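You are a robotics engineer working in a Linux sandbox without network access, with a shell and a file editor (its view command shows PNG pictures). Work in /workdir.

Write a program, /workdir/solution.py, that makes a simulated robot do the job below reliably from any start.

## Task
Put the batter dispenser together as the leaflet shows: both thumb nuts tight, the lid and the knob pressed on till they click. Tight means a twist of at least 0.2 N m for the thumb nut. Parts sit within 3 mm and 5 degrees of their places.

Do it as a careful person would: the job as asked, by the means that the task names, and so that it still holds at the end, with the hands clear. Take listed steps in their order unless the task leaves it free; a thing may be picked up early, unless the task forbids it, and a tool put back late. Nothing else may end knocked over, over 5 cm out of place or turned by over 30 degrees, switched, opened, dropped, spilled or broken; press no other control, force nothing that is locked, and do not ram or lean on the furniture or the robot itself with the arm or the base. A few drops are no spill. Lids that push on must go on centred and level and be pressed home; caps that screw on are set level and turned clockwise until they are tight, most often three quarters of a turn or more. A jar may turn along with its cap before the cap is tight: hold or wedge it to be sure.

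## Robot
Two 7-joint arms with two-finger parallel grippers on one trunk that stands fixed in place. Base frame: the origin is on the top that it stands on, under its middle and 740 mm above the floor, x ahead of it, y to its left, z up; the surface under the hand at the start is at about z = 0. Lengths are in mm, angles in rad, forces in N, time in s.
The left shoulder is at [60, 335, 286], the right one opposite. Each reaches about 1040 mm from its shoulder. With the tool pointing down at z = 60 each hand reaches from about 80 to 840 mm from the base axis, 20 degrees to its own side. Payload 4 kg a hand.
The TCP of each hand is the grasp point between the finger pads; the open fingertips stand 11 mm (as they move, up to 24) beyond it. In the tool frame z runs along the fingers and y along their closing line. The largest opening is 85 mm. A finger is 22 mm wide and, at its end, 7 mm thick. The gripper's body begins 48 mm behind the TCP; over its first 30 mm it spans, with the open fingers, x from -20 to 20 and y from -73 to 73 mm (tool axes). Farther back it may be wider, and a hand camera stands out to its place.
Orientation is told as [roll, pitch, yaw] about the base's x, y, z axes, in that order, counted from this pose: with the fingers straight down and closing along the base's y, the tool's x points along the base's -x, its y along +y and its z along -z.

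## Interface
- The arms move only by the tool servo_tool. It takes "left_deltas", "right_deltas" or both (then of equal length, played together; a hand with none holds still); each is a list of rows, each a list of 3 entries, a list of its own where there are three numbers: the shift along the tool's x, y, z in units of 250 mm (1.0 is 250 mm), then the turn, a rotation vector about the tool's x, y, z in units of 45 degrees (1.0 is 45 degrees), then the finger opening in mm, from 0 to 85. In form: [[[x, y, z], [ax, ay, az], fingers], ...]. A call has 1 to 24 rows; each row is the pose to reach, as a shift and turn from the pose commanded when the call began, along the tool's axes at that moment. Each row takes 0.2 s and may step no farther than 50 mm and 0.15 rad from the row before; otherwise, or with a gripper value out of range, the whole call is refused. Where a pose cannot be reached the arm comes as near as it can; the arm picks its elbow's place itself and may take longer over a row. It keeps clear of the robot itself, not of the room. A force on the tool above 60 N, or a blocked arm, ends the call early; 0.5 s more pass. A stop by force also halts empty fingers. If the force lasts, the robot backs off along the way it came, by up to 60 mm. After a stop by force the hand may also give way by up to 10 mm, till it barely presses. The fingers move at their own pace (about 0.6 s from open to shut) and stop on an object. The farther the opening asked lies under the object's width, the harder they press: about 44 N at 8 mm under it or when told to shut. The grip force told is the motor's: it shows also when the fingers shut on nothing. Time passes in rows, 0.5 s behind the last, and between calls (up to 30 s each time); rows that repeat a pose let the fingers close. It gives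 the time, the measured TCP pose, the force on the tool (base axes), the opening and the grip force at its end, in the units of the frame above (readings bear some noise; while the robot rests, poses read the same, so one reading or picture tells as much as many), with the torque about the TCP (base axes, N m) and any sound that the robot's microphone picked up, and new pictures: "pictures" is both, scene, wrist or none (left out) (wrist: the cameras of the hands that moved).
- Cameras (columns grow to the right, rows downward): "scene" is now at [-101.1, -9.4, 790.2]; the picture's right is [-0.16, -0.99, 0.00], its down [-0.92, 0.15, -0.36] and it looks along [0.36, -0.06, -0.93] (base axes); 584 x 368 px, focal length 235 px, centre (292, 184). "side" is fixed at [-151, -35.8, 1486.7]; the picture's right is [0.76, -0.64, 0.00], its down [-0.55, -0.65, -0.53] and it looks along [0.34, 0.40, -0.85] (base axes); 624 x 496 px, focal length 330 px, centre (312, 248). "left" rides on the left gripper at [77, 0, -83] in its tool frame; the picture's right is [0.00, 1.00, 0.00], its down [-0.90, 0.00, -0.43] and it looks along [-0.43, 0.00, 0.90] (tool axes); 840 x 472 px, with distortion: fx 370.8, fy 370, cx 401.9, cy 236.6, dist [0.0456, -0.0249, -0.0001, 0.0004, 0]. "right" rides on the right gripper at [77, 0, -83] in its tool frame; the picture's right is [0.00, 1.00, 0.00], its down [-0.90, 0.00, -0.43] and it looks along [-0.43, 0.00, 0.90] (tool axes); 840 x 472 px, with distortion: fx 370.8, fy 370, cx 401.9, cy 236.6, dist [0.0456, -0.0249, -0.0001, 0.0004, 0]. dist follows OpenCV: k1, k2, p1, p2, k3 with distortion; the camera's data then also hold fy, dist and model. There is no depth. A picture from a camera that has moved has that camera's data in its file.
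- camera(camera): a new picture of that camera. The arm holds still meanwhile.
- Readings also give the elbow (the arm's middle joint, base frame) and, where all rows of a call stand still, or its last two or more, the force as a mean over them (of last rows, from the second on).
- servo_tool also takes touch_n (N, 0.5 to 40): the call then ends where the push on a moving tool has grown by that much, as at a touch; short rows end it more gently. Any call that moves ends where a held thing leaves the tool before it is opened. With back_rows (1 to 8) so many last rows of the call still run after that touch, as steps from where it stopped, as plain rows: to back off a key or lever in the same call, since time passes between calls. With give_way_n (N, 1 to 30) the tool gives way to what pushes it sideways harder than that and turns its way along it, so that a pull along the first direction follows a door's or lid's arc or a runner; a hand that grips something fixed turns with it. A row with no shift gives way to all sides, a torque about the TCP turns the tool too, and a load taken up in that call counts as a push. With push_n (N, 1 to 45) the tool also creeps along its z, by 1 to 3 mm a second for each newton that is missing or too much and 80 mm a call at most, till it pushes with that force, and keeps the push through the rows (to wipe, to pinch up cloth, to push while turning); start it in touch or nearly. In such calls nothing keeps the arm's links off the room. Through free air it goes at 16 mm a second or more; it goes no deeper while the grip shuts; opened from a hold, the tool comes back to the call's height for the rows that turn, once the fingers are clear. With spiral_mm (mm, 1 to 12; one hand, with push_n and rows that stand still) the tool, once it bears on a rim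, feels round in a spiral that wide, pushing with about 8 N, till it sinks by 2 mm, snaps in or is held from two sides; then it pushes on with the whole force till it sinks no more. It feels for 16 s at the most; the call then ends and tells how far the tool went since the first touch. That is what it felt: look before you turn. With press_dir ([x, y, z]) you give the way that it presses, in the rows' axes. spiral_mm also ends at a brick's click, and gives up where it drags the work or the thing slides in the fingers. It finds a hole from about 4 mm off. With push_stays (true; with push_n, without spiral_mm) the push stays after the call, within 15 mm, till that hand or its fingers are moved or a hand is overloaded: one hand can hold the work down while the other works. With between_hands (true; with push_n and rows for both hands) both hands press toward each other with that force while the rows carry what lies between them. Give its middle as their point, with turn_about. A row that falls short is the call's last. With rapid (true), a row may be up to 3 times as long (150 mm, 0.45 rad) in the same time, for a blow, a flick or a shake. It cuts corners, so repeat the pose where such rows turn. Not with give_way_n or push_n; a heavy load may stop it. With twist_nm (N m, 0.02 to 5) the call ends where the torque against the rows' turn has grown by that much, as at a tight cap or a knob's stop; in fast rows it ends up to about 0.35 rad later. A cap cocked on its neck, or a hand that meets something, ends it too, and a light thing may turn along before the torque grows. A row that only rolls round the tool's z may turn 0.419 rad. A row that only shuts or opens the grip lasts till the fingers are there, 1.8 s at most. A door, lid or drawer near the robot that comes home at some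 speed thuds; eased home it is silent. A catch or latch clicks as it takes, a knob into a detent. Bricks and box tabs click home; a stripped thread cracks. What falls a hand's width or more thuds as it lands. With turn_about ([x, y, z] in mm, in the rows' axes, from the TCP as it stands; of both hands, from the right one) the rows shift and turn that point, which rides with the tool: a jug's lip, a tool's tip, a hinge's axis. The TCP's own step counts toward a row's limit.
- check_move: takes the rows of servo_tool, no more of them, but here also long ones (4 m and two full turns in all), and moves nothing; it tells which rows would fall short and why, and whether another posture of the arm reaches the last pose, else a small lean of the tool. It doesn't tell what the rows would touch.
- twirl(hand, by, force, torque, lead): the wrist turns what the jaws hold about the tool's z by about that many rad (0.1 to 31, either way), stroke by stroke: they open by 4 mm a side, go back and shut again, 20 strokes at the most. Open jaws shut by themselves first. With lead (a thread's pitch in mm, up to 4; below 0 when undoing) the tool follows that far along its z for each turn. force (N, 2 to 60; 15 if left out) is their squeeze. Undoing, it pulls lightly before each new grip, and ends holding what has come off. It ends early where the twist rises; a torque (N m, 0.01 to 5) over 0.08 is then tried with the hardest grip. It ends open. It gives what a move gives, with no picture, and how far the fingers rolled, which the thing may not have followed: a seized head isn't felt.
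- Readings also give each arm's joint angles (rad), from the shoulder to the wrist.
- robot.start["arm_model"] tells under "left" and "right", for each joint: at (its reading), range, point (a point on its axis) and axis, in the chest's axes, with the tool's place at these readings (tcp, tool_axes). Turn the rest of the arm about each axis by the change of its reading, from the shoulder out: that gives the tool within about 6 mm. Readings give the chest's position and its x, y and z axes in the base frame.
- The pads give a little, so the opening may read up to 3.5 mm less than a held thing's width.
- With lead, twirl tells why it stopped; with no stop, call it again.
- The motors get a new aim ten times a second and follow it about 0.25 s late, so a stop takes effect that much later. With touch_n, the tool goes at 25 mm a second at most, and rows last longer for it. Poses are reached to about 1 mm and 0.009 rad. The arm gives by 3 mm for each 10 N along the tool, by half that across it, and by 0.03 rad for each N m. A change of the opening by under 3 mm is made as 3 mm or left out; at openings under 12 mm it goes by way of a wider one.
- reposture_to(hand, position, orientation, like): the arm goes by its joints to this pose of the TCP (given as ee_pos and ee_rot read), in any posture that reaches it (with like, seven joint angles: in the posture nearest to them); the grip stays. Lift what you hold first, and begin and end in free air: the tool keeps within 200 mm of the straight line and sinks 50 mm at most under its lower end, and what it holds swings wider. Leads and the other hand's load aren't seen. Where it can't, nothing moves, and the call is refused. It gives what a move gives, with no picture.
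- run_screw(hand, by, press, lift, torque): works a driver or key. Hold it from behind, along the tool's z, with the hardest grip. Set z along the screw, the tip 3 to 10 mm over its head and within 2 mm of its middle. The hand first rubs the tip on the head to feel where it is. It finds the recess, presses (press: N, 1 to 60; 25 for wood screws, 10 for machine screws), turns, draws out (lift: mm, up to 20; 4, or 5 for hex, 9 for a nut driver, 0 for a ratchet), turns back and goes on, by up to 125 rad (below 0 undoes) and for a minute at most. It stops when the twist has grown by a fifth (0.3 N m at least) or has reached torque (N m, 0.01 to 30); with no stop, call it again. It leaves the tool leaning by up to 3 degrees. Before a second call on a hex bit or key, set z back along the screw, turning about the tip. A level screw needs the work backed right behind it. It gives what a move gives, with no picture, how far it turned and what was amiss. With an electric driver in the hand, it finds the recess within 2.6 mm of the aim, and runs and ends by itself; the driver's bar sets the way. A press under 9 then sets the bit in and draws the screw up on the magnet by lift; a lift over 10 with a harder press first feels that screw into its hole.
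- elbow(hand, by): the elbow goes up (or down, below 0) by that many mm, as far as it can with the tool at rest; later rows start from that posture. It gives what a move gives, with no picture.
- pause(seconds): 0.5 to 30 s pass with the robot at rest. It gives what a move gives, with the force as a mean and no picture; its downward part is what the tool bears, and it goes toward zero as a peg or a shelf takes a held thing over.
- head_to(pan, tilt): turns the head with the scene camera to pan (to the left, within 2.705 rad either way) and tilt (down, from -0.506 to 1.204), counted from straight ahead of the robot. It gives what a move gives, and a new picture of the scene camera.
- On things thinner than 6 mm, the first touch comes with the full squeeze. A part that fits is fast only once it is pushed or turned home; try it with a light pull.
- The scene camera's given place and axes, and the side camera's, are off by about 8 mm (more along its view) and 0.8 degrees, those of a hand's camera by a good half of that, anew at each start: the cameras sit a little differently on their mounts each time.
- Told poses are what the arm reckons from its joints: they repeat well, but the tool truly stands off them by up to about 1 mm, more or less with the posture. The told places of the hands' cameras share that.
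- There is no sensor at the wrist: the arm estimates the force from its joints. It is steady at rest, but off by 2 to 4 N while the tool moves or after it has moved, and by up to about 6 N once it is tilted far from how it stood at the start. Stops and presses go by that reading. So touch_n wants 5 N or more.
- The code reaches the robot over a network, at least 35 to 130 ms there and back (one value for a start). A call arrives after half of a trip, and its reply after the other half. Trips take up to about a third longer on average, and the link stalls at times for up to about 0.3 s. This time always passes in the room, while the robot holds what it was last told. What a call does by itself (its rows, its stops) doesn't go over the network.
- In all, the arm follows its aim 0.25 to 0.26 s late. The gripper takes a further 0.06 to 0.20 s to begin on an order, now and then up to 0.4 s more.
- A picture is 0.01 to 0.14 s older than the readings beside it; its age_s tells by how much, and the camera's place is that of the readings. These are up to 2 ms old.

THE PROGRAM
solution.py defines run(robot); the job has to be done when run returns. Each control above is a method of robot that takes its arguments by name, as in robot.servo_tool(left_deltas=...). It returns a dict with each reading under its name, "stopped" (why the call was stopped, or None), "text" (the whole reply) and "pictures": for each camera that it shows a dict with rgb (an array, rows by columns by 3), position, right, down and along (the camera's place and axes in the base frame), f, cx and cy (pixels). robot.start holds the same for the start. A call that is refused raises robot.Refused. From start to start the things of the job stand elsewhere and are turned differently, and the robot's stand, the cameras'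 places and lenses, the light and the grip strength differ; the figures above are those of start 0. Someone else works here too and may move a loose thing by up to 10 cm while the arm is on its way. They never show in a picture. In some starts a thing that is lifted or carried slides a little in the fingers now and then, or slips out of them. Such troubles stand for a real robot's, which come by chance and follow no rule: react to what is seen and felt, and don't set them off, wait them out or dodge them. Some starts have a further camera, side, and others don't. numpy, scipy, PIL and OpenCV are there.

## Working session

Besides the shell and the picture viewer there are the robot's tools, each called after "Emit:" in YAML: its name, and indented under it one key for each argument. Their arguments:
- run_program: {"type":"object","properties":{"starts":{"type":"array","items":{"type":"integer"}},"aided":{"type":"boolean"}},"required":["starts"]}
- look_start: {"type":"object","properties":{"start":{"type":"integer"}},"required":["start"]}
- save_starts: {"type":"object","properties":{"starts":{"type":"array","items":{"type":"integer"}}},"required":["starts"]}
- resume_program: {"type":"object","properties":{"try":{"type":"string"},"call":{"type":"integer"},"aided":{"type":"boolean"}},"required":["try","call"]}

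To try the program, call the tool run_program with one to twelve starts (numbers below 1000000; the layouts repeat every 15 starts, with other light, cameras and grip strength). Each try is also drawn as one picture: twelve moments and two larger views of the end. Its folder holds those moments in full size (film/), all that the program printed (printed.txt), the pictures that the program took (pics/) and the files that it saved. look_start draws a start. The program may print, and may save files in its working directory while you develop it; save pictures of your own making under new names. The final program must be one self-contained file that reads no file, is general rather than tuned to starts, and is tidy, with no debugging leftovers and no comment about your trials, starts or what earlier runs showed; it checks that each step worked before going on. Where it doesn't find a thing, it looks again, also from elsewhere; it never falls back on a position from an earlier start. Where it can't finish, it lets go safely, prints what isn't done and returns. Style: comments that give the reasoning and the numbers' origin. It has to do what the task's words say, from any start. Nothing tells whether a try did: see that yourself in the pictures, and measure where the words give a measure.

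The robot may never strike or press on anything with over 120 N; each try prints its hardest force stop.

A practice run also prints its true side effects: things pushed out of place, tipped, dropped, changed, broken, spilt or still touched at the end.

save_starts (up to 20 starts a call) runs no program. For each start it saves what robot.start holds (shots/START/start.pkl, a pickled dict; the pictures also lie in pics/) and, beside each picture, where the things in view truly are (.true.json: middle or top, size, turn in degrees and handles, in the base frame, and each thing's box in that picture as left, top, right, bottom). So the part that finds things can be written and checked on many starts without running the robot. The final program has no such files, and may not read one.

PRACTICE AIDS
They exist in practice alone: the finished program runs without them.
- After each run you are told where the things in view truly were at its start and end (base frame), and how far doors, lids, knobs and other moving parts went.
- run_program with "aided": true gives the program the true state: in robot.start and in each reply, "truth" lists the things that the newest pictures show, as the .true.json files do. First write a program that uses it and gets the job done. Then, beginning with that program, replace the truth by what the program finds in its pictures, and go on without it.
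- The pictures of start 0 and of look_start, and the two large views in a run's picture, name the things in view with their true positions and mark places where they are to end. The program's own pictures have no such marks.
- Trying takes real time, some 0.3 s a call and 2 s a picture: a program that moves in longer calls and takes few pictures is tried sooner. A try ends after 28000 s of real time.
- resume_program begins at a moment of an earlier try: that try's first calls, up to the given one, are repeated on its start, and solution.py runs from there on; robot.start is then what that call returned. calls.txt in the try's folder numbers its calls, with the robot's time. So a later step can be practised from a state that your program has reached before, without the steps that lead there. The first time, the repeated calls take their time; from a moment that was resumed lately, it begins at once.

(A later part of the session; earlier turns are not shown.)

```bash
cd /workdir; cat src/50_bench.py src/55_hands.py
```

```text
# ---------------------------------------------------------------- the robot at its table

# Till the things on the table are known, all the room up to the leaflet's height is taken.
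UNKNOWN = Thing("unknown", Pose(), Shape(Box(3000, 3000, 0, 290)))
BODY = Thing("robot", Pose(), TRUNK)
SURVEY_HEIGHT = 370.0
NEAR = 220.0  # moves shorter than this stay within what the hand camera has just shown
ROD_X = 45.0  # where the rod stands along its block
# Things whose edges are crisp and whose heights are sure, to measure the cameras by.
LANDMARKS = ("stand", "block", "hopper", "lid", "bridge", "strainer", "tray", "grid", "ring")


class Bench:
    """Both arms, what is known to stand on the table, and the ways of getting about and looking."""

    def __init__(self, robot):
        self.robot = robot
        self.arms = [Arm(robot, "left"), Arm(robot, "right")]
        self.things = [UNKNOWN]
        self.table = None
        self.busy = None  # the arm that is out of its parking place
        self.tuned = []  # the arms whose cameras have been measured closely

    def others(self, *skipped):
        """All things but these and what is being carried."""
        skipped += tuple(arm.load for arm in self.arms)
        return [thing for thing in self.things if thing not in skipped]

    def own_parts(self, arm):
        """The robot's parts that the arm has to keep off, given that the other arm is parked."""
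        other = self.arms[1 - self.arms.index(arm)]
        elbow, wrist, tool = other.links(other.posture(self.parking(other)))
        limbs = Shape(limb(other.shoulder, elbow, 55), limb(elbow, wrist, 55),
                      limb(wrist, tool.p, 80))
        return [BODY, Thing("robot", Pose(), limbs)]

    def obstacles(self, arm, *skipped):
        return self.others(*skipped) + self.own_parts(arm)

    @staticmethod
    def parking(arm):
        return arm.station(1.3, 390, 380)

    def use(self, arm):
        """Only one arm is over the table at a time."""
        if self.busy not in (None, arm):
            self.travel(self.busy, self.parking(self.busy))
        self.busy = arm

    def travel(self, arm, goal):
        """Cross the table. A load is carried low, so that it can't fall far; an empty hand keeps
        over all loose things, since someone may have moved them."""
        lowest = 0.0
        if not arm.load and apart(arm.tool, goal) > NEAR:
            lowest = max([0] + [thing.top for thing in self.others() if thing.loose]) + 50
        arm.follow(route(arm, goal, self.obstacles(arm), lowest))

    def approach(self, arm, goal):
        """Get to where a short straight move to the goal is free."""
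        start, end, things = arm.joints, arm.posture(goal), self.obstacles(arm)
        if end is None:
            raise Trouble(f"the {arm.side} arm can't reach")
        margin = min(24, room(arm, start, things), room(arm, end, things)) - 3
        if not (apart(arm.tool, goal) < NEAR and np.abs(end - start).max() < 0.8
                and all(room(arm, arm.posture(tool), things) >= margin
                        for tool in straight(arm.tool, goal, 10))):
            self.travel(arm, goal)

    def look(self, arm, tool):
        self.approach(arm, tool)
        return arm.view_from(tool)

    def outlook(self, arm, tool, thing):
        """The share of the thing's edges that the hand camera would have from this pose."""
        camera = tool * CAMERA
        points, _ = thing.shape.edges(thing.pose.inner(camera.p), thing.shape.radius / 3)
        points = thing.pose.outer(points)
        x, y, z = camera.inner(points).T
        shown = (np.abs(x) < z) & (np.abs(y) < 0.57 * z)
        blinds = self.others() + [Thing("fingers", tool, finger_shape(round(arm.gap)))]
        blinds += [arm.load.placed(tool * arm.carry)] if arm.load else []
        return in_sight(camera.p, points[shown], blinds).sum() / len(points)

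    def open_up(self):
        """Lift both hands over the leaflet's height and park them, which clears the head's view."""
        for arm in self.arms:
            arm.line_to(arm.tool.raised(max(0, SURVEY_HEIGHT - arm.tool.p[2])))
        for arm in sorted(self.arms, key=lambda arm: -arm.tool.p[1] * arm.mirror):
            self.travel(arm, self.parking(arm))
        self.table = table_outline(View(self.robot.head_to(pan=0.0, tilt=1.2)["pictures"]["scene"]))

    def survey(self, area, twist=0.0):
        """Hand-camera views from above that show each spot of the area at least twice.

        twist (rad) turns all the stations, so that a second survey looks from elsewhere.
        """
        cells = grid_of(*[np.arange(low, high, 30.0)
                          for low, high in zip(area.min(0), area.max(0))], [0.0])
        cells = cells[(inside(area, cells) > 0) & (inside(self.table, cells) > 0)]
        options = []
        for arm in self.arms:
            obstacles = self.obstacles(arm)
            for swing in np.arange(-1.9, 1.4, 0.3) + twist:
                for radius, lean in ((300, 0.3), (450, 0), (540, 0.3), (700, 0.7)):
                    tool = arm.station(swing, radius, SURVEY_HEIGHT + 30 * lean, lean)
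                    if room(arm, arm.posture(tool), obstacles) > 25:
                        options.append((arm, swing, tool, self.coverage(tool, cells)))
        wanted, chosen = np.full(len(cells), 2), []
        while options:
            gains = [wanted[covered].sum() for *_, covered in options]
            if max(gains) < min(20, len(cells) / 4):
                break
            chosen.append(options.pop(np.argmax(gains)))
            wanted = np.maximum(wanted - chosen[-1][3], 0)
        views = []
        for arm, _, tool, _ in sorted(chosen, key=lambda c: (c[0] is not self.busy, c[0].side, -c[1])):
            self.use(arm)
            views.append(self.look(arm, tool))
        return views

    def coverage(self, tool, cells):
        """Which cells the hand camera has from this pose: near, and above the fingers' image."""
        camera = tool * CAMERA
        x, y, z = camera.inner(cells).T
        covered = ((np.abs(x) < 0.9 * z) & (y > -0.52 * z) & (y < 0.15 * z)
                   & (np.linalg.norm(cells - camera.p, axis=1) < 620))
        blinds = [thing for thing in self.things if thing.name == "leaflet"]
        covered[covered] = in_sight(camera.p, cells[covered], blinds + [BODY])
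        return covered

    def named(self, name):
        return [thing for thing in self.things if thing.name == name]

    def discover(self, name, views, area, least=SURE):
        """Add the named thing, as the views show it in area, to the known ones."""
        others = self.others(UNKNOWN)
        if name == "rod":
            # It is too thin to show from above, but stands in the block, at one end or the other.
            rods = [Thing(name, block.pose * at(x)) for block in self.named("block")
                    for x in (ROD_X, -ROD_X)]
            thing = if_sure([(judge(rod, views, others, 8), rod) for rod in rods], least)
        else:
            rest = at(z=14 if name == "bridge" else 0)
            thing = if_sure(find(Thing(name), [rest], views, self.table, area, others), least)
        if not thing:
            return None
        self.things.append(thing)
        if name == "bridge":
            self.things.insert(0, Thing("rest", thing.pose.raised(-14)))
        for block in self.named("block") if name == "rod" else ():
            if block.pose.inner(thing.pose.p)[0] < 0:
                block.pose = block.pose * at(yaw=np.pi)
        return thing

    def take_stock(self):
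        """Find everything. Large things come first: what they cover is left out for the rest."""
        missing = ["stand", "leaflet", "block", "hopper", "lid", "bridge", "strainer", "tray",
                   "grid", "nozzle", "ring", "knob", "nut", "nut", "rod", "spring"]
        views, area = [], widened(self.table)
        # Once all the table has been seen six times over, the best place for a thing will do.
        for twist, least in ((0.0, SURE), (0.15, SURE), (0.07, LIKELY)):
            views += self.survey(area, twist)
            missing = [name for name in missing if not self.discover(
                name, views, area, SURE if name in LOOKALIKES else least)]
            known = [thing for thing in self.things if thing is not UNKNOWN]
            calibrate(self.arms, [thing for thing in known if thing.name in LANDMARKS], views,
                      known, (8, 8, 6, 6, 4, 4, 3, 2, 2))
            for thing in known:
                if thing.name not in LANDMARKS + ("rest",):
                    judge(thing, views, self.others(thing, UNKNOWN), 6)
            if not missing:
                break
        if "leaflet" in missing or "stand" in missing:
            raise Trouble(f"not found: {', '.join(missing)}")
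        self.things.remove(UNKNOWN)

    def tune_camera(self, arm):
        """Find the camera's mount closely, from pictures of the stand with the hand rolled round.

        The arm's own errors hardly change over such small moves, so all disagreement is the mount's.
        """
        stand, views = self.named("stand")[0], []
        obstacles = self.obstacles(arm)
        way = heading(stand.pose.p - arm.shoulder) + np.pi
        top = max(thing.top for thing in self.things if apart(thing.pose, stand.pose) < 100)
        self.use(arm)
        for roll, across, rise in ((-2.3, 0, 0), (-0.8, 70, 0), (-0.8, -70, 100),
                                   (0.8, 70, 100), (0.8, -70, 0), (2.3, 0, 0)):
            middle = stand.pose.p + about_z(way + roll) @ (0, across, top + 70 + rise)
            tools = [Pose(middle + UP * extra, tool_axes(way + roll)) for extra in (0, 50, 100)]
            tools = [tool for tool in tools if room(arm, arm.posture(tool), obstacles) > 20]
            views += [self.look(arm, tool) for tool in tools[:1]]
        calibrate([arm], [thing for thing in self.things if thing.name in LANDMARKS], views,
                  self.things, (6, 6, 4, 4, 3, 3, 2, 2, 2))
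        self.tuned.append(arm)


# ---------------------------------------------------------------- handling loose parts

TOUCH = 7.0  # N: safely above the 4 N by which the force reading errs in motion
GUARD = 12.0  # N: ends a move on which nothing should be met
# Level tops on which a dropped part can come to lie: their length, width and height.
FLOORS = {"stand": (208, 128, 15.7), "grid": (100, 48, 14), "bridge": (200, 54, 8),
          "block": (140, 60, 30), "lid": (90, 90, 11), "leaflet": (420, 193, 3)}


class Handler(Bench):
    """Picks parts up, puts them down and finds them again."""

    def __init__(self, robot):
        super().__init__(robot)
        self.lost = {}  # where each part that went missing was last known
        self.load_view = None  # the last view of the part that is being carried

    @lru_cache(maxsize=1000)
    def turn_to_take(self, arm, part, pose, hold, opening):
        return best_turn(arm, part.name, pose, hold, opening, self.obstacles(arm, part), 70)

    def plan(self, part, goal, rise, most_lean=np.pi):
        """The best way to carry the part to goal, coming down on that by rise; None if none."""
        grip, best = GRIPS[part.name], (-np.inf, None)
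        # What counts against a lean is how far it takes the tool from the vertical at both ends.
        # Fingers that pass the part by only 4 mm a side are for tight spots.
        tilts = np.round([part.pose.tilt, goal.tilt], 2)
        ways = [(7 * np.abs(lean - tilts).sum() + 12 * (opening < grip.opening), lean, opening)
                for lean, opening in product(grip.leans, (grip.opening, grip.width + 8))
                if lean <= most_lean and np.abs(lean - tilts).max() < 1.35]
        for price, lean, opening in sorted(ways):
            if best[0] > 25 - price:
                break
            for (hold, cost), arm in product(holds_on(part.name, lean, *tilts), self.arms):
                take, spin = self.turn_to_take(arm, part, part.pose, hold, opening)
                if take < 0:
                    continue
                put, facing = best_turn(arm, part.name, goal, hold, grip.width + RELEASE,
                                        self.obstacles(arm, part), rise)
                # Room at the part counts most, as the neighbours' places are less sure.
                score = min(take, 12) + 0.3 * (take + put) - price - cost + 2 * (arm is self.busy)
                if put >= 0 and score > best[0]:
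                    sweep = np.abs(arm.posture(part.pose * at(yaw=spin) * hold)
                                   - arm.posture(goal * at(yaw=facing) * hold)).sum()
                    best = (score, Plan(arm, hold, spin, opening, sweep))
        return best[1]

    def facing(self, arm, goal, rise, least):
        """The turn about its own axis with which the load is best set down at goal; None if
        none leaves the hand the least room."""
        gap = GRIPS[arm.load.name].width + RELEASE
        score, spin = best_turn(arm, arm.load.name, goal, arm.carry.inverse(), gap,
                                self.obstacles(arm), rise, least)
        return at(yaw=spin) if score >= 0 else None

    def free_spots(self, part, rest=Pose()):
        """Bare spots on the table where the part might rest, the nearest and roomiest first."""
        cells = grid_of(*[np.arange(low, high, 25.0)
                          for low, high in zip(self.table.min(0), self.table.max(0))], [0.0])
        # The golden angle spreads the headings.
        spots = [at(*cell, 2.4 * index) * rest for index, cell in enumerate(cells)]
        corners = part.shape.corners
        axis = np.linspace(0, UP * corners[:, 2].max(), 4)
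        points = np.vstack([spot.outer(axis) for spot in spots]) * (1, 1, 0) + 5 * UP
        berth = np.hypot(*corners[:, :2].T).max() + 30
        free = inside(self.table, points) > berth + 20
        cramp = np.zeros(len(points))
        for thing in self.others(part) + [BODY]:
            distance = thing.distance(points[free])
            if thing.top > 70:  # the whole hand has to get by these
                cramp[free] = np.maximum(cramp[free], berth + 90 - distance)
            free[free] = distance > berth
        costs = [apart(spot, part.pose) for spot in spots] + 3 * cramp.reshape(-1, 4).max(1)
        return [spots[k] for k in np.argsort(costs) if free.reshape(-1, 4)[k].all()]

    def forget(self, thing):
        self.lost[thing.name] = thing.middle
        self.things.remove(thing)

    def confirm(self, part, views, reach):
        """Fit a part that is taken to lie within reach (mm) of its known pose."""
        twin, others, far = copy(part), self.others(part), max(reach, 6)
        alone = is_alone(part, others)
        spin, tilt = 0 if is_round(part.name, part.pose) else 0.01, 0.04 if alone else 0.2
        support = fit_either(twin, views, others, (reach, reach, 0.7, 0, 0, spin * reach),
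                             (far, far, far, tilt, tilt, 2 * spin * far))
        if not if_sure([(support, twin)], LIKELY):
            self.forget(part)
            raise Trouble(f"the {part.name} isn't where it was")
        # The arm knows the table's height to a millimetre, which is better than the views do.
        part.pose = twin.pose.raised(np.clip(twin.bottom, 0, 1 if alone else None) - twin.bottom)

    def check_load(self, arm, view):
        """Measure how the part sits in the fingers. One that slides sinks and swivels on the pads."""
        pads = Pose(arm.tool.outer((0, 0, finger_reach(arm.gap) - 8)), about_z(arm.tool.yaw))
        twin, earlier, self.load_view = copy(arm.load), self.load_view, view
        likely, possible = (0.3, 0.2, 1, 0.003, 0.005, 0.004), (1.5, 0.6, 22, 0.015, 0.22, 0.01)
        if twin.name == "spring":
            # Its outline is too vague to tell a swivel, but that changes its coils' pattern.
            likely, possible = (0, 0, 1, 0, 0, 0), (0, 0, 22, 0, 0, 0)
            if earlier and likeness(twin, view, earlier) < 0.4:
                raise Trouble("the spring has moved in the fingers")
        if fit_either(twin, [view], [], likely, possible, pads) < LIKELY:
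            raise Trouble(f"the {twin.name} doesn't sit in the fingers as it should")
        arm.load.pose = twin.pose
        arm.hold(arm.load)

    def look_round(self, arm, tool, thing):
        """Views of the thing from either side of the pose, past the fingers and their load.
        Two sides also tell the height of what they show."""
        obstacles, views = self.obstacles(arm), []
        nearer = 1 if tool.inner(arm.tool.p)[1] > 0 else -1
        for side in (nearer, -nearer):
            best = (0.0, tool)
            for back, across, rise in grid_of((-20, 15, 50), (45, 75, 105), (0, 35, 70)):
                pose = tool.shifted(about_z(tool.yaw) @ (back, side * across, rise))
                # Near views measure best, but tight spots are worth only half as much.
                worth = self.outlook(arm, pose, thing) * (1 - (rise + across) / 350)
                clear = room(arm, arm.posture(pose), obstacles) if worth > best[0] else 0
                worth *= 1 - 0.5 * ramp(clear, 25, 10)
                if worth > best[0] and clear > (22 if arm.load else 10):
                    best = (worth, pose)
            views.append(self.look(arm, best[1]))
            if arm.load:
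                self.check_load(arm, views[-1])
        return views

    def take(self, part, plan):
        """Close the fingers on the part, after a last look that it is still there."""
        arm, grip = plan.arm, GRIPS[part.name]
        part.pose = part.pose * at(yaw=plan.spin)

        def tool_at(height):
            tool = part.pose * plan.hold
            return tool.shifted(height * way_off(part.pose, tool))

        # From this height over its grip the fingers pass over the part.
        hover = max(part.top + 15 - tool_at(0).outer((0, 0, 24))[2], 35)
        self.use(arm)
        arm.jaws(round(plan.opening))
        before, views = part.pose, self.look_round(arm, tool_at(hover + 30), part)
        self.confirm(part, views, 8)
        if np.linalg.norm(part.pose.p - before.p) > 10 or abs(part.pose.tilt - before.tilt) > 0.1:
            raise Trouble(f"the {part.name} lies otherwise than planned for")
        views.append(self.look(arm, tool_at(hover)))
        if fit(copy(part), views[-1:], self.others(part), (1, 1, 1, 0, 0, 0)) < LIKELY:
            raise Trouble(f"the {part.name} has just been moved")
        self.confirm(part, views, 1.5)
        arm.settle_at(tool_at(hover), within=1.0)
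        arm.settle_at(tool_at(0), step=5, touch_n=GUARD)
        arm.jaws(grip.ask)
        if abs(arm.gap - grip.width) > 3 or arm.squeeze < 1:
            self.forget(part)
            raise Trouble(f"the fingers missed the {part.name}")
        # The fingers have drawn the part into their middle and squared it up.
        part.pose, self.load_view = arm.tool * plan.hold.inverse(), None
        arm.hold(part)

    def rise_clear(self, arm):
        """Go straight up till the fingers and their load are over whatever stands round them."""
        low = min([arm.tool.outer((0, 0, 24))[2] - 8] + ([arm.load.bottom] if arm.load else []))
        column = np.linspace(arm.tool.p * (1, 1, 0), arm.tool.p, 30)
        top = max([0] + [thing.top for thing in self.others()
                         if thing.name != "leaflet" and thing.distance(column).min() < 45])
        arm.line_to(arm.tool.raised(max(top + 15 - low, 32 - low, 10)), step=8)

    def low_way(self, arm):
        """Stops that take the load close over the table to a spot nearer the stand; None if none."""
        part, stand = arm.load, self.named("stand")[0].pose
        things, own = self.others() + [TABLE], self.own_parts(arm)
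        # Parts may lie so near the robot's own columns that the hand starts with little room.
        tight = min(15, room(arm, arm.joints, own) - 2)
        spots = sorted(self.free_spots(part),
                       key=lambda spot: 2 * apart(spot, stand) + apart(spot, part.pose))
        spots = [spot.p for spot in spots[::3] if apart(spot, stand) < apart(part.pose, stand) - 50]
        for rise, spot in product((0, 30, 60), spots):
            start = arm.tool.raised(rise)
            swing = heading(spot - arm.shoulder) - heading(part.pose.p - arm.shoulder)
            end = start.turned(UP * swing, part.pose.p).shifted((spot - part.pose.p) * (1, 1, 0))
            stops = [arm.posture(start), arm.posture(end)]
            if (min(room(arm, joints, things) for joints in stops) > 18
                    and way_is_clear(arm, *stops, things, 18) and way_is_clear(arm, *stops, own, tight)):
                return stops

    def carry_over(self, arm):
        """Bring the load beside the stand while it is still low, so that it can't fall far."""
        while stops := self.low_way(arm):
            arm.follow(stops)

    def let_go(self, arm):
        part, arm.load = arm.load, None
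        arm.jaws(round(GRIPS[part.name].width + RELEASE))
        self.rise_clear(arm)

    def put_down(self, arm, spot=None):
        """Set the load down on the spot, or on any free one that leaves the hand room."""
        part = arm.load
        rests = rests_of(part.name)[::-1 if part.name == "rod" else 1]  # it would topple
        anywhere = (spot for rest in rests for spot in self.free_spots(part, rest))
        for place in [spot] if spot else anywhere:
            facing = self.facing(arm, place, 60, 0 if spot else 8)
            if facing:
                place = place * facing
                self.travel(arm, arm.tool_for(place.raised(60)))
                with suppress(Trouble):  # it has to go down even if it can't be measured
                    self.check_load(arm, arm.view_from(arm.tool))
                arm.settle_at(arm.tool_for(place.raised(30)), within=1.0)
                arm.line_to(arm.tool_for(place.raised(-1)), step=3, touch_n=TOUCH)
                self.let_go(arm)
                part.pose = place
                return
        raise Trouble(f"no room to put the {part.name} down")

    def guesses(self, name, views, area, search=find):
        """Where in area the part may lie, any way up, on the table or on something flat."""
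        others, rests = self.others(), rests_of(name)
        # The rod is long enough to lie across other things.
        propped = [rests[1].raised(height) for height in (10, 20, 30)] if name == "rod" else []
        found = search(Thing(name), rests + propped, views, self.table, area, others)
        for floor in others:
            if floor.name in FLOORS:
                length, width, height = FLOORS[floor.name]
                top = floor.pose.outer(Box(length, width, 0, height).corners()[:4])
                size, common = cv2.intersectConvexConvex(np.float32(top[:, :2]), np.float32(area))
                if size > 100:
                    found += search(Thing(name), [rest.raised(top[0, 2]) for rest in rests], views,
                                    self.table, common[:, 0], others, floor)
        return surest_first(found)

    def close_views(self, thing):
        """Views of the thing from close by, by the arm and from the side that can best get there."""
        options = []
        for arm in self.arms:
            obstacles, way = self.obstacles(arm), heading(thing.middle - arm.shoulder) + np.pi
            for roll, rise, lean in grid_of((0, -1.5, 1.5), (70, 140, 210, 280), (0, 0.5)):
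                tool = Pose((*thing.middle[:2], thing.top), tool_axes(way + roll, lean))
                tool = Pose(tool.outer((0, 0, -rise)), tool.R)
                if room(arm, arm.posture(tool), obstacles) > 15:
                    worth = self.outlook(arm, tool, thing) * (1 - rise / 400 - lean / 4)
                    options.append((worth + 0.1 * (arm is self.busy), arm, tool))
        if not options:
            return []
        _, arm, tool = max(options, key=lambda option: option[0])
        self.use(arm)
        return self.look_round(arm, tool, thing)

    def hunt(self, name):
        """Find a part that has been dropped or moved: near its last place, then anywhere.

        What the views from above suggest is believed only after a close look.
        """
        near, views, tried, found = self.lost.get(name, self.named("stand")[0].middle), [], [], []
        # Less proof is needed for the parts that have a colour to themselves.
        first, last = (SURE, LIKELY) if COLOURS[name] in ("teal", "red") else (CERTAIN, SURE)
        for twist, area, least in ((0.0, disc(near, 180), first), (0.15, disc(near, 320), first),
                                   (0.07, widened(self.table), first),
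                                   (0.22, disc(near, 200), last)):
            views += self.survey(area, twist)
            if name in ("rod", "bridge") and self.find_with_holder(name, views, area):
                return
            looks = 3
            for sure, guess in self.guesses(name, views, area):
                if if_sure(found, least) or not looks or sure < 0.12:
                    break
                if all(np.linalg.norm(guess.middle - spot) > 20 for spot in tried):
                    looks -= 1
                    tried.append(guess.middle)
                    close = self.close_views(guess)
                    found += self.guesses(name, close, disc(guess.middle, 25), identify)
            if part := if_sure(found, least):
                return self.things.append(part)
        raise Stuck(f"the {name} isn't to be found")

    def find_with_holder(self, name, views, area):
        """Look for the rod in its block or the bridge on its rest, which may have been moved too."""
        holders = self.named("block" if name == "rod" else "rest")
        self.things = [thing for thing in self.things if thing not in holders]
        if name == "rod" and not self.discover("block", views, area):
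            self.things += holders
        found = self.discover(name, views, area)
        if name == "bridge" and not found:
            self.things += holders
        return found
```

```bash
cd /workdir; cat src/60_job.py src/70_run.py; cat /tmp/h.py; cat dev/lib.py
```

```text
# ---------------------------------------------------------------- the job

class Step(NamedTuple):
    """One picture of the leaflet. Heights are of the part's bottom over the base's bottom."""
    part: str
    base: str  # the thing by which the part is lined up
    seat: float  # where it comes to rest
    entry: float  # where it can first touch what is built
    slack: float = 2.0  # how far over its seat it may stand when merely set in
    x: float = 0.0
    drop: float = 0.0  # how far over its seat it is let go
    lean: float = 0.6  # the most that the tool may lean (rad)


STEPS = (
    Step("tray", "stand", 15.7, 18.5),
    Step("grid", "tray", 4, 18),
    Step("bridge", "stand", 78, 94.6),
    # A nut stands on the first turn of its thread, 7.5 mm over the bridge.
    *[Step("nut", "bridge", 8, 16.6, slack=9, x=x, lean=0.0) for x in (-STUD_X, STUD_X)],
    Step("nozzle", "bridge", -18, 8, lean=1.3),
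    # The finger inside the ring has to stop short of the spigot's tip.
    Step("ring", "nozzle", 36, 60, drop=21.5),
    Step("hopper", "nozzle", 44, 60),
    Step("strainer", "hopper", 50, 100),
    Step("rod", "hopper", 2, 78, lean=1.3),
    # Once it is well down the rod, the spring slides home by itself.
    Step("spring", "rod", 81.3, 144, slack=20, lean=1.3),
    # The lid and the knob stand on their catches. The lid meets the rod before the hopper.
    Step("lid", "hopper", 93, 146, slack=5),
    Step("knob", "lid", 41, 53, slack=5),
)
NUT_TWIST = 0.3  # N m: half as much again as the 0.2 that counts as tight
THREAD_PITCH = 1.25  # mm: a nut sinks 7.5 mm in six turns
# Where else to try when a part stands on the rim of its seat, in mm along the hand's x and y.
# The closest fits leave 0.5 mm of play, and the pictures tell x less well than y.
FEELERS = ((0, 0), (0.7, 0), (-0.7, 0), (0.35, 0.6), (-0.35, -0.6), (-0.35, 0.6), (0.35, -0.6),
           (1.4, 0), (-1.4, 0), (0, 1.3), (0, -1.3), (2.2, 0), (-2.2, 0))


class Shifted(Trouble):
    """What is built doesn't stand where it did."""


class Job(Handler):
    """Builds the dispenser, one step of the leaflet after the other."""

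    def __init__(self, robot):
        super().__init__(robot)
        self.built = []

    def seat_of(self, step, height=None):
        base = self.named(step.base)[0]
        return base.pose * at(step.x, 0, step.seat if height is None else height)

    def goal_of(self, step):
        """Where the hand has to bring the part."""
        return self.seat_of(step).raised(step.drop)

    def clear_height(self, step):
        """The height, counted as in the step, at which a part passes over all that is built."""
        top = max(thing.top for thing in self.built + self.named("stand"))
        return top + 25 - self.named(step.base)[0].pose.p[2]

    def in_seat(self, step, part, slack):
        """Whether the part is within the job's 3 mm and 5 degrees of its seat, or slack over it."""
        off = self.seat_of(step).inverse() * part.pose
        askew = max(off.tilt, abs(wrap(off.yaw, np.pi)) if part.name in OBLONG else 0)
        return np.hypot(*off.p[:2]) < 3 and -3 < off.p[2] < slack and askew < np.radians(5)

    # -------- fetching

    def plan_to_seat(self, part, step):
        return self.plan(part, self.goal_of(step), self.clear_height(step) - step.seat, step.lean)

    def plan_halfway(self, part, step, rests, count):
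        """A plan and a spot, out of so many, to set the part down so that the next grip takes it
        to its seat, or, if it is laid on its side, at least stands it up. None if there is none."""
        start = part.pose
        # Near the table the hand can swing through no more than a right angle. Squat parts may
        # be let go 0.25 rad short of their rest, which is well inside their tipping angle.
        for rest, cant in product(rests, (0, 0.25) if part.name in ("nut", "knob") else (0,)):
            ways = []
            for spot in self.free_spots(part, rest)[:3 * count:3]:
                release = spot.turned(-cant * spot.R[:, 0])
                release = release.raised(-part.placed(release).bottom)
                if plan := self.plan(part, release, 60):
                    ways.append((plan, release, spot))
            for plan, release, spot in sorted(ways, key=lambda way: way[0].sweep):
                part.pose = spot
                onward = (self.plan_to_seat(part, step) or rest.tilt > LYING > rests[0].tilt
                          and self.plan_halfway(part, step, rests[:1], 3))
                part.pose = start
                if onward:
                    return plan, release

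    def bring_nearer(self, part, step):
        """Move a part that no grip takes straight to its seat."""
        rests = [rest for rest in rests_of(part.name) if rest.tilt < min(part.pose.tilt + 0.1, 2.2)]
        if part.name == "rod" or part.name == "nozzle" and part.pose.tilt > LYING:
            rests = rests[1:]  # their feet are too narrow to stand them up
        way = self.plan_halfway(part, step, rests, 12)
        if not way:
            self.forget(part)
            raise Trouble(f"no grip reaches the {part.name}")
        plan, spot = way
        self.take(part, plan)
        self.rise_clear(plan.arm)
        self.put_down(plan.arm, spot)
        if spot.tilt > 0.1:
            self.forget(part)  # it may settle or roll

    def locate(self, step):
        """The loose part for the step. One that was lost over its seat is first looked for there."""
        seated = Thing(step.part, self.seat_of(step))

        def loose():
            return [thing for thing in self.named(step.part) if thing.loose]

        lost = self.lost.get(step.part)
        if not loose() and lost is not None and np.hypot(*(lost - seated.middle)[:2]) < 30:
            support = fit_either(seated, self.close_views(seated), self.others(),
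                                 (2, 2, 4, 0, 0, 0), (5, 5, 20, 0.25, 0.25, 0.05))
            if if_sure([(support, seated)]):
                self.things.append(seated)
        if not loose():
            self.hunt(step.part)
        return min(loose(), key=lambda thing: np.linalg.norm(thing.pose.p - self.seat_of(step).p))

    def fetch(self, step):
        """Get the step's part into a hand that can set it in."""
        for _ in range(6):
            part = self.locate(step)
            plan = self.plan_to_seat(part, step)
            if plan:
                if plan.arm not in self.tuned:
                    self.tune_camera(plan.arm)
                return self.take(part, plan)
            self.bring_nearer(part, step)
        raise Trouble(f"no grip takes the {step.part} to its seat")

    # -------- setting in

    def sight_base(self, step, views):
        """The base's pose as these views show it. Its level place is kept for later steps."""
        base = self.named(step.base)[0]
        twin = copy(base)
        spin, tilt = 0.03 * (base.name in OBLONG), 0.02 * (base.name == "rod")
        if fit(twin, views, self.others(base), (4, 4, 0.5, tilt, tilt, spin)) < LIKELY:
            raise Shifted(f"the {base.name} isn't where it was")
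        base.pose = Pose((*twin.pose.p[:2], base.pose.p[2]), twin.pose.R)
        return twin.pose

    def set_in(self, step, arm):
        """Lower the held part into its seat, lined up by the pictures and checked by the depth."""
        part, clear = arm.load, self.clear_height(step)
        base = self.named(step.base)[0].pose
        # The grip was planned with room to spare, and the fingers are drawn on the thick side.
        facing = self.facing(arm, self.goal_of(step), clear - step.seat, -2)
        if not facing:
            raise Trouble(f"the hand has no room to set the {part.name} in")

        def tool_at(height, feeler=(0, 0)):
            pose = base * at(step.x, 0, height) * facing
            return arm.tool_for(pose.shifted(about_z(arm.tool.yaw) @ (*feeler, 0)))

        def has_room():
            joints = arm.posture(tool_at(step.seat + step.drop))
            return room(arm, joints, self.obstacles(arm), GRIPS[part.name].width + RELEASE) > -3

        def height():
            return base.inner(part.pose.p)[2]

        views = self.look_round(arm, tool_at(clear), self.named(step.base)[0])
        base = self.sight_base(step, views)
        if np.pi - tool_at(clear).tilt > step.lean + 0.05 or not has_room():
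            raise Trouble(f"the {part.name} has swivelled in the fingers")
        self.approach(arm, tool_at(clear))
        arm.settle_at(tool_at(clear), within=1.5)
        arm.settle_at(tool_at(step.entry + 5), within=1.5, step=5, touch_n=GUARD)
        view = arm.view_from(arm.tool)
        self.check_load(arm, view)
        base = self.sight_base(step, views + [view])
        rim, feeler, untried = step.entry, FEELERS[0], list(FEELERS[1:])
        if step.drop:
            arm.settle_at(tool_at(rim + 3))
            return arm.settle_at(tool_at(step.seat + step.drop), within=0.4)
        while True:
            arm.settle_at(tool_at(rim + 3, feeler))
            if not arm.line_to(tool_at(rim - 4, feeler), step=1.5, touch_n=TOUCH)["stopped"]:
                if part.name == "spring":  # it may have given way on the rod's tip unfelt
                    self.check_load(arm, arm.view_from(arm.tool))
                arm.line_to(tool_at(step.seat - 3, feeler), step=3, touch_n=TOUCH)
            if height() < step.seat + step.slack:
                return
            if height() < rim - 5:  # past one rim and on the next
                untried = [offset for offset in FEELERS if offset != feeler]
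            if not untried:
                raise Trouble(f"the {part.name} doesn't go in")
            rim = height()
            arm.line_to(arm.tool.raised(3))
            self.check_load(arm, arm.view_from(arm.tool))
            feeler = untried.pop(0)

    def tighten(self, step, arm):
        """Run the nut down its stud till the twist tells that it is tight."""
        nut, start, roll, arm.load = arm.load, arm.tool, arm.joints[6], None
        # A call makes 2.6 turns, and six bring the nut home.
        for _ in range(4):
            arm.read(self.robot.twirl(hand=arm.side, by=31.0, force=15, torque=NUT_TWIST,
                                      lead=THREAD_PITCH))
            if arm.stopped:
                break
        tight, arm.asked = "torque asked" in (arm.stopped or ""), arm.gap
        nut.pose = self.seat_of(step, step.seat if tight else step.seat + 4)
        self.rise_clear(arm)
        # The strokes wind the wrist up, at times by over half a turn: unwind it in two halves.
        wound = arm.mirror * (arm.joints[6] - roll)
        wound += wrap(start.yaw - arm.tool.yaw - wound)
        arm.line_to(arm.tool.turned(UP * wound / 2))
        arm.line_to(Pose(arm.tool.p, start.R))
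        if not tight:
            raise Trouble("the nut didn't come tight")

    def press(self, arm):
        """Push the held part down, harder each time, till it clicks; catches take at 13 to 18 N."""
        for force in (20, 28, 36):
            arm.line_to(arm.tool.raised(-14), step=1.5, touch_n=force)
            if arm.clicked:
                return
        raise Trouble(f"the {arm.load.name} didn't click")

    def push_ring_home(self, step, arm):
        """Push down the ring, which tends to wedge askew, with fingers that just pass the spigot."""
        gap = 30
        arm.jaws(gap)

        def tool_at(height, yaw):
            return Pose(self.seat_of(step, height + 8 + finger_reach(gap)).p, tool_axes(yaw))

        yaw = arm.tool.yaw
        self.approach(arm, tool_at(step.entry + 20, yaw))
        arm.line_to(tool_at(step.entry + 20, yaw))
        for _ in range(3):
            arm.settle_at(tool_at(step.entry + 4, yaw), within=0.5)
            arm.line_to(tool_at(step.seat - 2, yaw), step=2, touch_n=GUARD)
            if arm.tool.p[2] < tool_at(step.seat + 2, yaw).p[2]:
                break
            # Push on its other two sides, turning the wrist toward its mid range.
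            arm.line_to(tool_at(step.entry + 4, yaw), step=8)
            yaw += np.pi / 2 * np.sign(arm.joints[6] * arm.mirror)
        arm.jaws(48)
        self.rise_clear(arm)

    def check_seated(self, step, part, arm):
        """See that the part stands in its seat, and count it as built if so."""
        seat = self.seat_of(step)
        part.pose = at(*seat.p, part.pose.yaw)
        views = self.look_round(arm, Pose(arm.tool.p + UP * 10, tool_axes(arm.tool.yaw)), part)
        self.confirm(part, views, 3)
        if not self.in_seat(step, part, 3):
            raise Trouble(f"the {part.name} isn't seated")
        part.pose = at(*part.pose.p[:2], seat.p[2], part.pose.yaw)
        part.loose = False
        self.built.append(part)

    def put_in(self, step):
        """Fetch the part, bring it to its seat, fasten it if it needs that, and let go."""
        self.fetch(step)
        arm, part = self.busy, self.busy.load
        arm.clicked = False
        if not self.in_seat(step, part, step.slack):
            self.rise_clear(arm)
            self.carry_over(arm)
            self.set_in(step, arm)
        if part.name == "nut":
            self.tighten(step, arm)
        else:
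            if part.name in ("lid", "knob"):
                self.press(arm)
            self.let_go(arm)
        return part

    def do(self, step):
        part = self.locate(step)
        # A ring that is already round the spigot only needs pushing.
        if part.name != "ring" or apart(part.pose, self.seat_of(step)) > 8:
            part = self.put_in(step)
        if part.name == "ring":
            self.push_ring_home(step, self.busy)
        self.check_seated(step, part, self.busy)

    # -------- trouble

    def find_stand_again(self):
        """Look for the stand with all that is built on it, and see that the last part still sits."""
        members = self.named("stand") + self.built
        old, area = members[0].pose, disc(members[0].pose.p, 130)
        whole = if_sure(find(Thing("stand", shape=joined(members)), [Pose()], self.survey(area),
                             self.table, area, self.others(*members)), LIKELY)
        if not whole:
            raise Trouble("the stand isn't to be found")
        # Its two ends are alike, so it is taken to have turned the least.
        motion = at(*whole.pose.p, old.yaw + wrap(whole.pose.yaw - old.yaw, np.pi)) * old.inverse()
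        for thing in members:
            thing.pose = motion * thing.pose

    def recover(self, step, trouble):
        """After trouble, get the hand empty and clear, so that the step can begin anew."""
        arm, part = self.busy, self.busy.load
        if isinstance(trouble, Slipped):
            arm.load = None
            if apart(part.pose, self.seat_of(step)) < 4:
                part.pose = at(*self.seat_of(step).p, part.pose.yaw)
            else:
                self.forget(part)
        if not arm.load:
            arm.jaws(min(max(round(arm.gap + RELEASE), 30), 85))
        self.rise_clear(arm)
        if arm.load:
            self.put_down(arm)
            if len(rests_of(part.name)) > 1:
                self.forget(part)  # it may have toppled
        if isinstance(trouble, Shifted):
            self.find_stand_again()

    def persevere(self, step):
        """Do the step, beginning anew after each trouble."""
        trouble = None
        for _ in range(8):
            try:
                if trouble:
                    print(f"{step.part}: {trouble}; trying again")
                    self.recover(step, trouble)
                return self.do(step)
            except Trouble as error:
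                trouble = error
        raise trouble

    def withdraw(self):
        """Leave the work with empty hands. Where no way is found, the hand stays where it is."""
        with suppress(Trouble, self.robot.Refused):
            if self.busy and self.busy.load:
                self.recover(None, None)
        with suppress(Trouble, self.robot.Refused):
            if self.busy:
                self.travel(self.busy, self.parking(self.busy))


def run(robot):
    job = Job(robot)
    try:
        job.open_up()
        job.take_stock()
        for step in STEPS:
            job.persevere(step)
        print("The dispenser is put together.")
    except (Trouble, Stuck, robot.Refused) as reason:
        left = ", ".join(step.part for step in STEPS[len(job.built):])
        print(f"Stopped, because {reason}. Not built in: {left}.")
    job.withdraw()
exec(open('/workdir/dev/lib.py').read())
import ast,re
for d in sorted(glob.glob('/workdir/runs/04[78]_*')+glob.glob('/workdir/runs/05[12]_*')):
    try: L=log(d.split('/')[-1])
    except Exception: continue
    t=next((t for e in L for t in e['truth'] or [] if t['name']=='leaflet'),None)
    if not t: continue
    st=[e['state'] for e in L if e['state'] and e['state']['built']][0]; n,p,R,_=[x for x in st['things'] if x[0]=='leaflet'][0]; est=Pose(p,R)
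    tp=at(*t['centre'][:2],0,np.radians(t['yaw']))
    if d.endswith('105'): print({k:v for k,v in t.items()})
    off=tp.inner(est.p)
    edge=(tp*at(0,18+0)).outer(np.c_[np.linspace(-210,210,85),np.full(85,58),np.full(85,264)])
    best=[]
    for l in open(d+'/trace.txt'):
        if l.split()[2]!='l': continue
        j=np.array(ast.literal_eval(re.findall(r'\[[^\]]*\]',l)[2])); ax=about_z(-j[0])@about_y(j[1])
        q=(edge-SHOULDER)@ax  # below, lateral, along
        offs=30*ramp(q[:,2],210,40); dist=np.sqrt(q[:,0]**2+(q[:,1]-offs)**2+np.minimum(q[:,2],0)**2); i=dist.argmin()
        best.append((round(dist[i]),int(l.split()[0]),np.round(q[i]).tolist(),j[:2].tolist()))
    best.sort(); print(d[-12:],'lay',int(d[-3:])%15,'est off',np.round(off[:2]),round(np.degrees(wrap(est.yaw-tp.yaw)),1),'corner',np.round(edge[0]),best[0],'maxq2',max(b[3][1] for b in best))
    if d.endswith('118'): print('     ',[b for b in sorted(best,key=lambda b:b[1]) if b[0]<best[0][0]+5][::3])
import pickle,glob,sys,time,types
def load(*names):
    return ''.join(open(f).read() for f in sorted(glob.glob('/workdir/src/*.py')) if not names or f.split('/')[-1][:2] in names)
exec(load())
np.set_printoptions(suppress=True,precision=2,linewidth=200)
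NAMES={'dispenser stand':'stand','drip tray':'tray','drip grid':'grid','bridge plate':'bridge','nozzle':'nozzle','seal ring':'ring','hopper':'hopper','strainer':'strainer','valve rod':'rod','spring':'spring','thumb nut':'nut','hopper lid':'lid','lift knob':'knob','leaflet':'leaflet','drying block':'block','wooden rest':'rest'}
class FakeRobot:
    Refused=Exception
    def __init__(s,start): s.start=start
def fake_arm(read,side,mount):
    read=dict(read); read.setdefault('text',''); read.setdefault('stopped',None)
    a=Arm(FakeRobot(read),side); a.mount=mount; return a
def entry_view(e,mounts):
    p=dict(e['pic'])
    if 'png' in p: p['rgb']=cv2.imdecode(p['png'],1)
    v=View(p,fake_arm(e['read'],e['cam'],mounts[e['cam']]) if e['cam'] in('left','right') else None); v.entry=e; v.rgb=p['rgb']; return v
def newmounts(): return {'left':np.zeros(6),'right':np.zeros(6)}
def log(run): return pickle.load(open(glob.glob(f'/workdir/runs/{run}*/log.pkl')[0],'rb'))
def true_things(truth):
    out=[]
    for t in truth or []:
        if t['name'] in NAMES and t['tilt']<3:
            out.append(Thing(NAMES[t['name']],at(t['centre'][0],t['centre'][1],t['foot_top_z'][0],np.radians(t['yaw']))))
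    return out
def shot_views(n):
    import json
    s=pickle.load(open(f'/workdir/shots/{n}/start.pkl','rb')); out=[]
    for cam in('left','right','scene'):
        d=json.load(open(f'/workdir/shots/{n}/pics/000_{cam}.true.json')); d=d if isinstance(d,list) else d['things']
        out.append(entry_view(dict(pic=s['pictures'][cam],cam=cam,read=s,truth=d),newmounts()))
    return out
def draw(v,things,sc=2,c=None,half=None,mask=True,hidden=()):
    im=np.clip((v.tone**2-8)[...,::-1]*1.25,0,255).astype(np.uint8)
    if mask:
        cs,_=cv2.findContours((v.free>0.5).astype(np.uint8),cv2.RETR_LIST,cv2.CHAIN_APPROX_NONE); cv2.drawContours(im,cs,-1,(255,0,255),1)
    im=cv2.resize(im,None,fx=sc,fy=sc,interpolation=cv2.INTER_CUBIC)
    for t in things:
        P,T=t.shape.edges(t.pose.inner(v.camera.p),max(1.5,np.linalg.norm(t.middle-v.camera.p)/80)); P=t.pose.outer(P); P=P[v.shows(P,list(things)+list(hidden))]
        for u in v.project(P): cv2.circle(im,tuple(np.round((u+.5)*sc-.5).astype(int)),1,(0,255,255),-1)
    if c is not None:
        u=v.project(np.array(c,float))*sc; im=cv2.getRectSubPix(im,(2*half,2*half),(float(u[0]),float(u[1])))
    return im
def sheet(ims,cols,f='/workdir/pics/m.png'):
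    h=max(i.shape[0] for i in ims); w=max(i.shape[1] for i in ims)
    ims=[cv2.copyMakeBorder(i,0,h-i.shape[0],0,w-i.shape[1],0) for i in ims]
    while len(ims)%cols: ims.append(ims[0]*0)
    cv2.imwrite(f,np.vstack([np.hstack(ims[r:r+cols]) for r in range(0,len(ims),cols)]))
def refine(views,poses,make,x0,others=lambda v:[],reaches=(3,3,2,2,2,2),prior=0.3):
    x=np.array(x0,float)
    for w in reaches:
        A=np.eye(len(x))*prior; b=prior*(np.array(x0)-x)
        for v,po in zip(views,poses):
            t=Thing('x',po,make(x)); e=Edges(v,t,others(v))
            if e.share<0.2: continue
            eye=po.inner(v.camera.p); sp=max(4*e.pixel,t.shape.radius/40); P=t.shape.edges(eye,sp)[0]
            idx=np.array([np.abs(P-q).sum(1).argmin() for q in e.points]); miss,wt=e.peaks(w); J=[]
            for k in range(len(x)):
                for eps in(1e-4,-1e-4):
                    y=x.copy(); y[k]+=eps; Q=make(y).edges(eye,sp)[0]
                    if len(Q)==len(P): break
                J.append((((Q-P)[idx]@po.R.T)*e.by_thing[:,:3]).sum(1)/eps if len(Q)==len(P) else 0*miss)
            J=np.array(J).T; A+=J.T*wt@J; b+=J.T@(wt*miss)
        x+=np.linalg.solve(A,b)
    return x
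```

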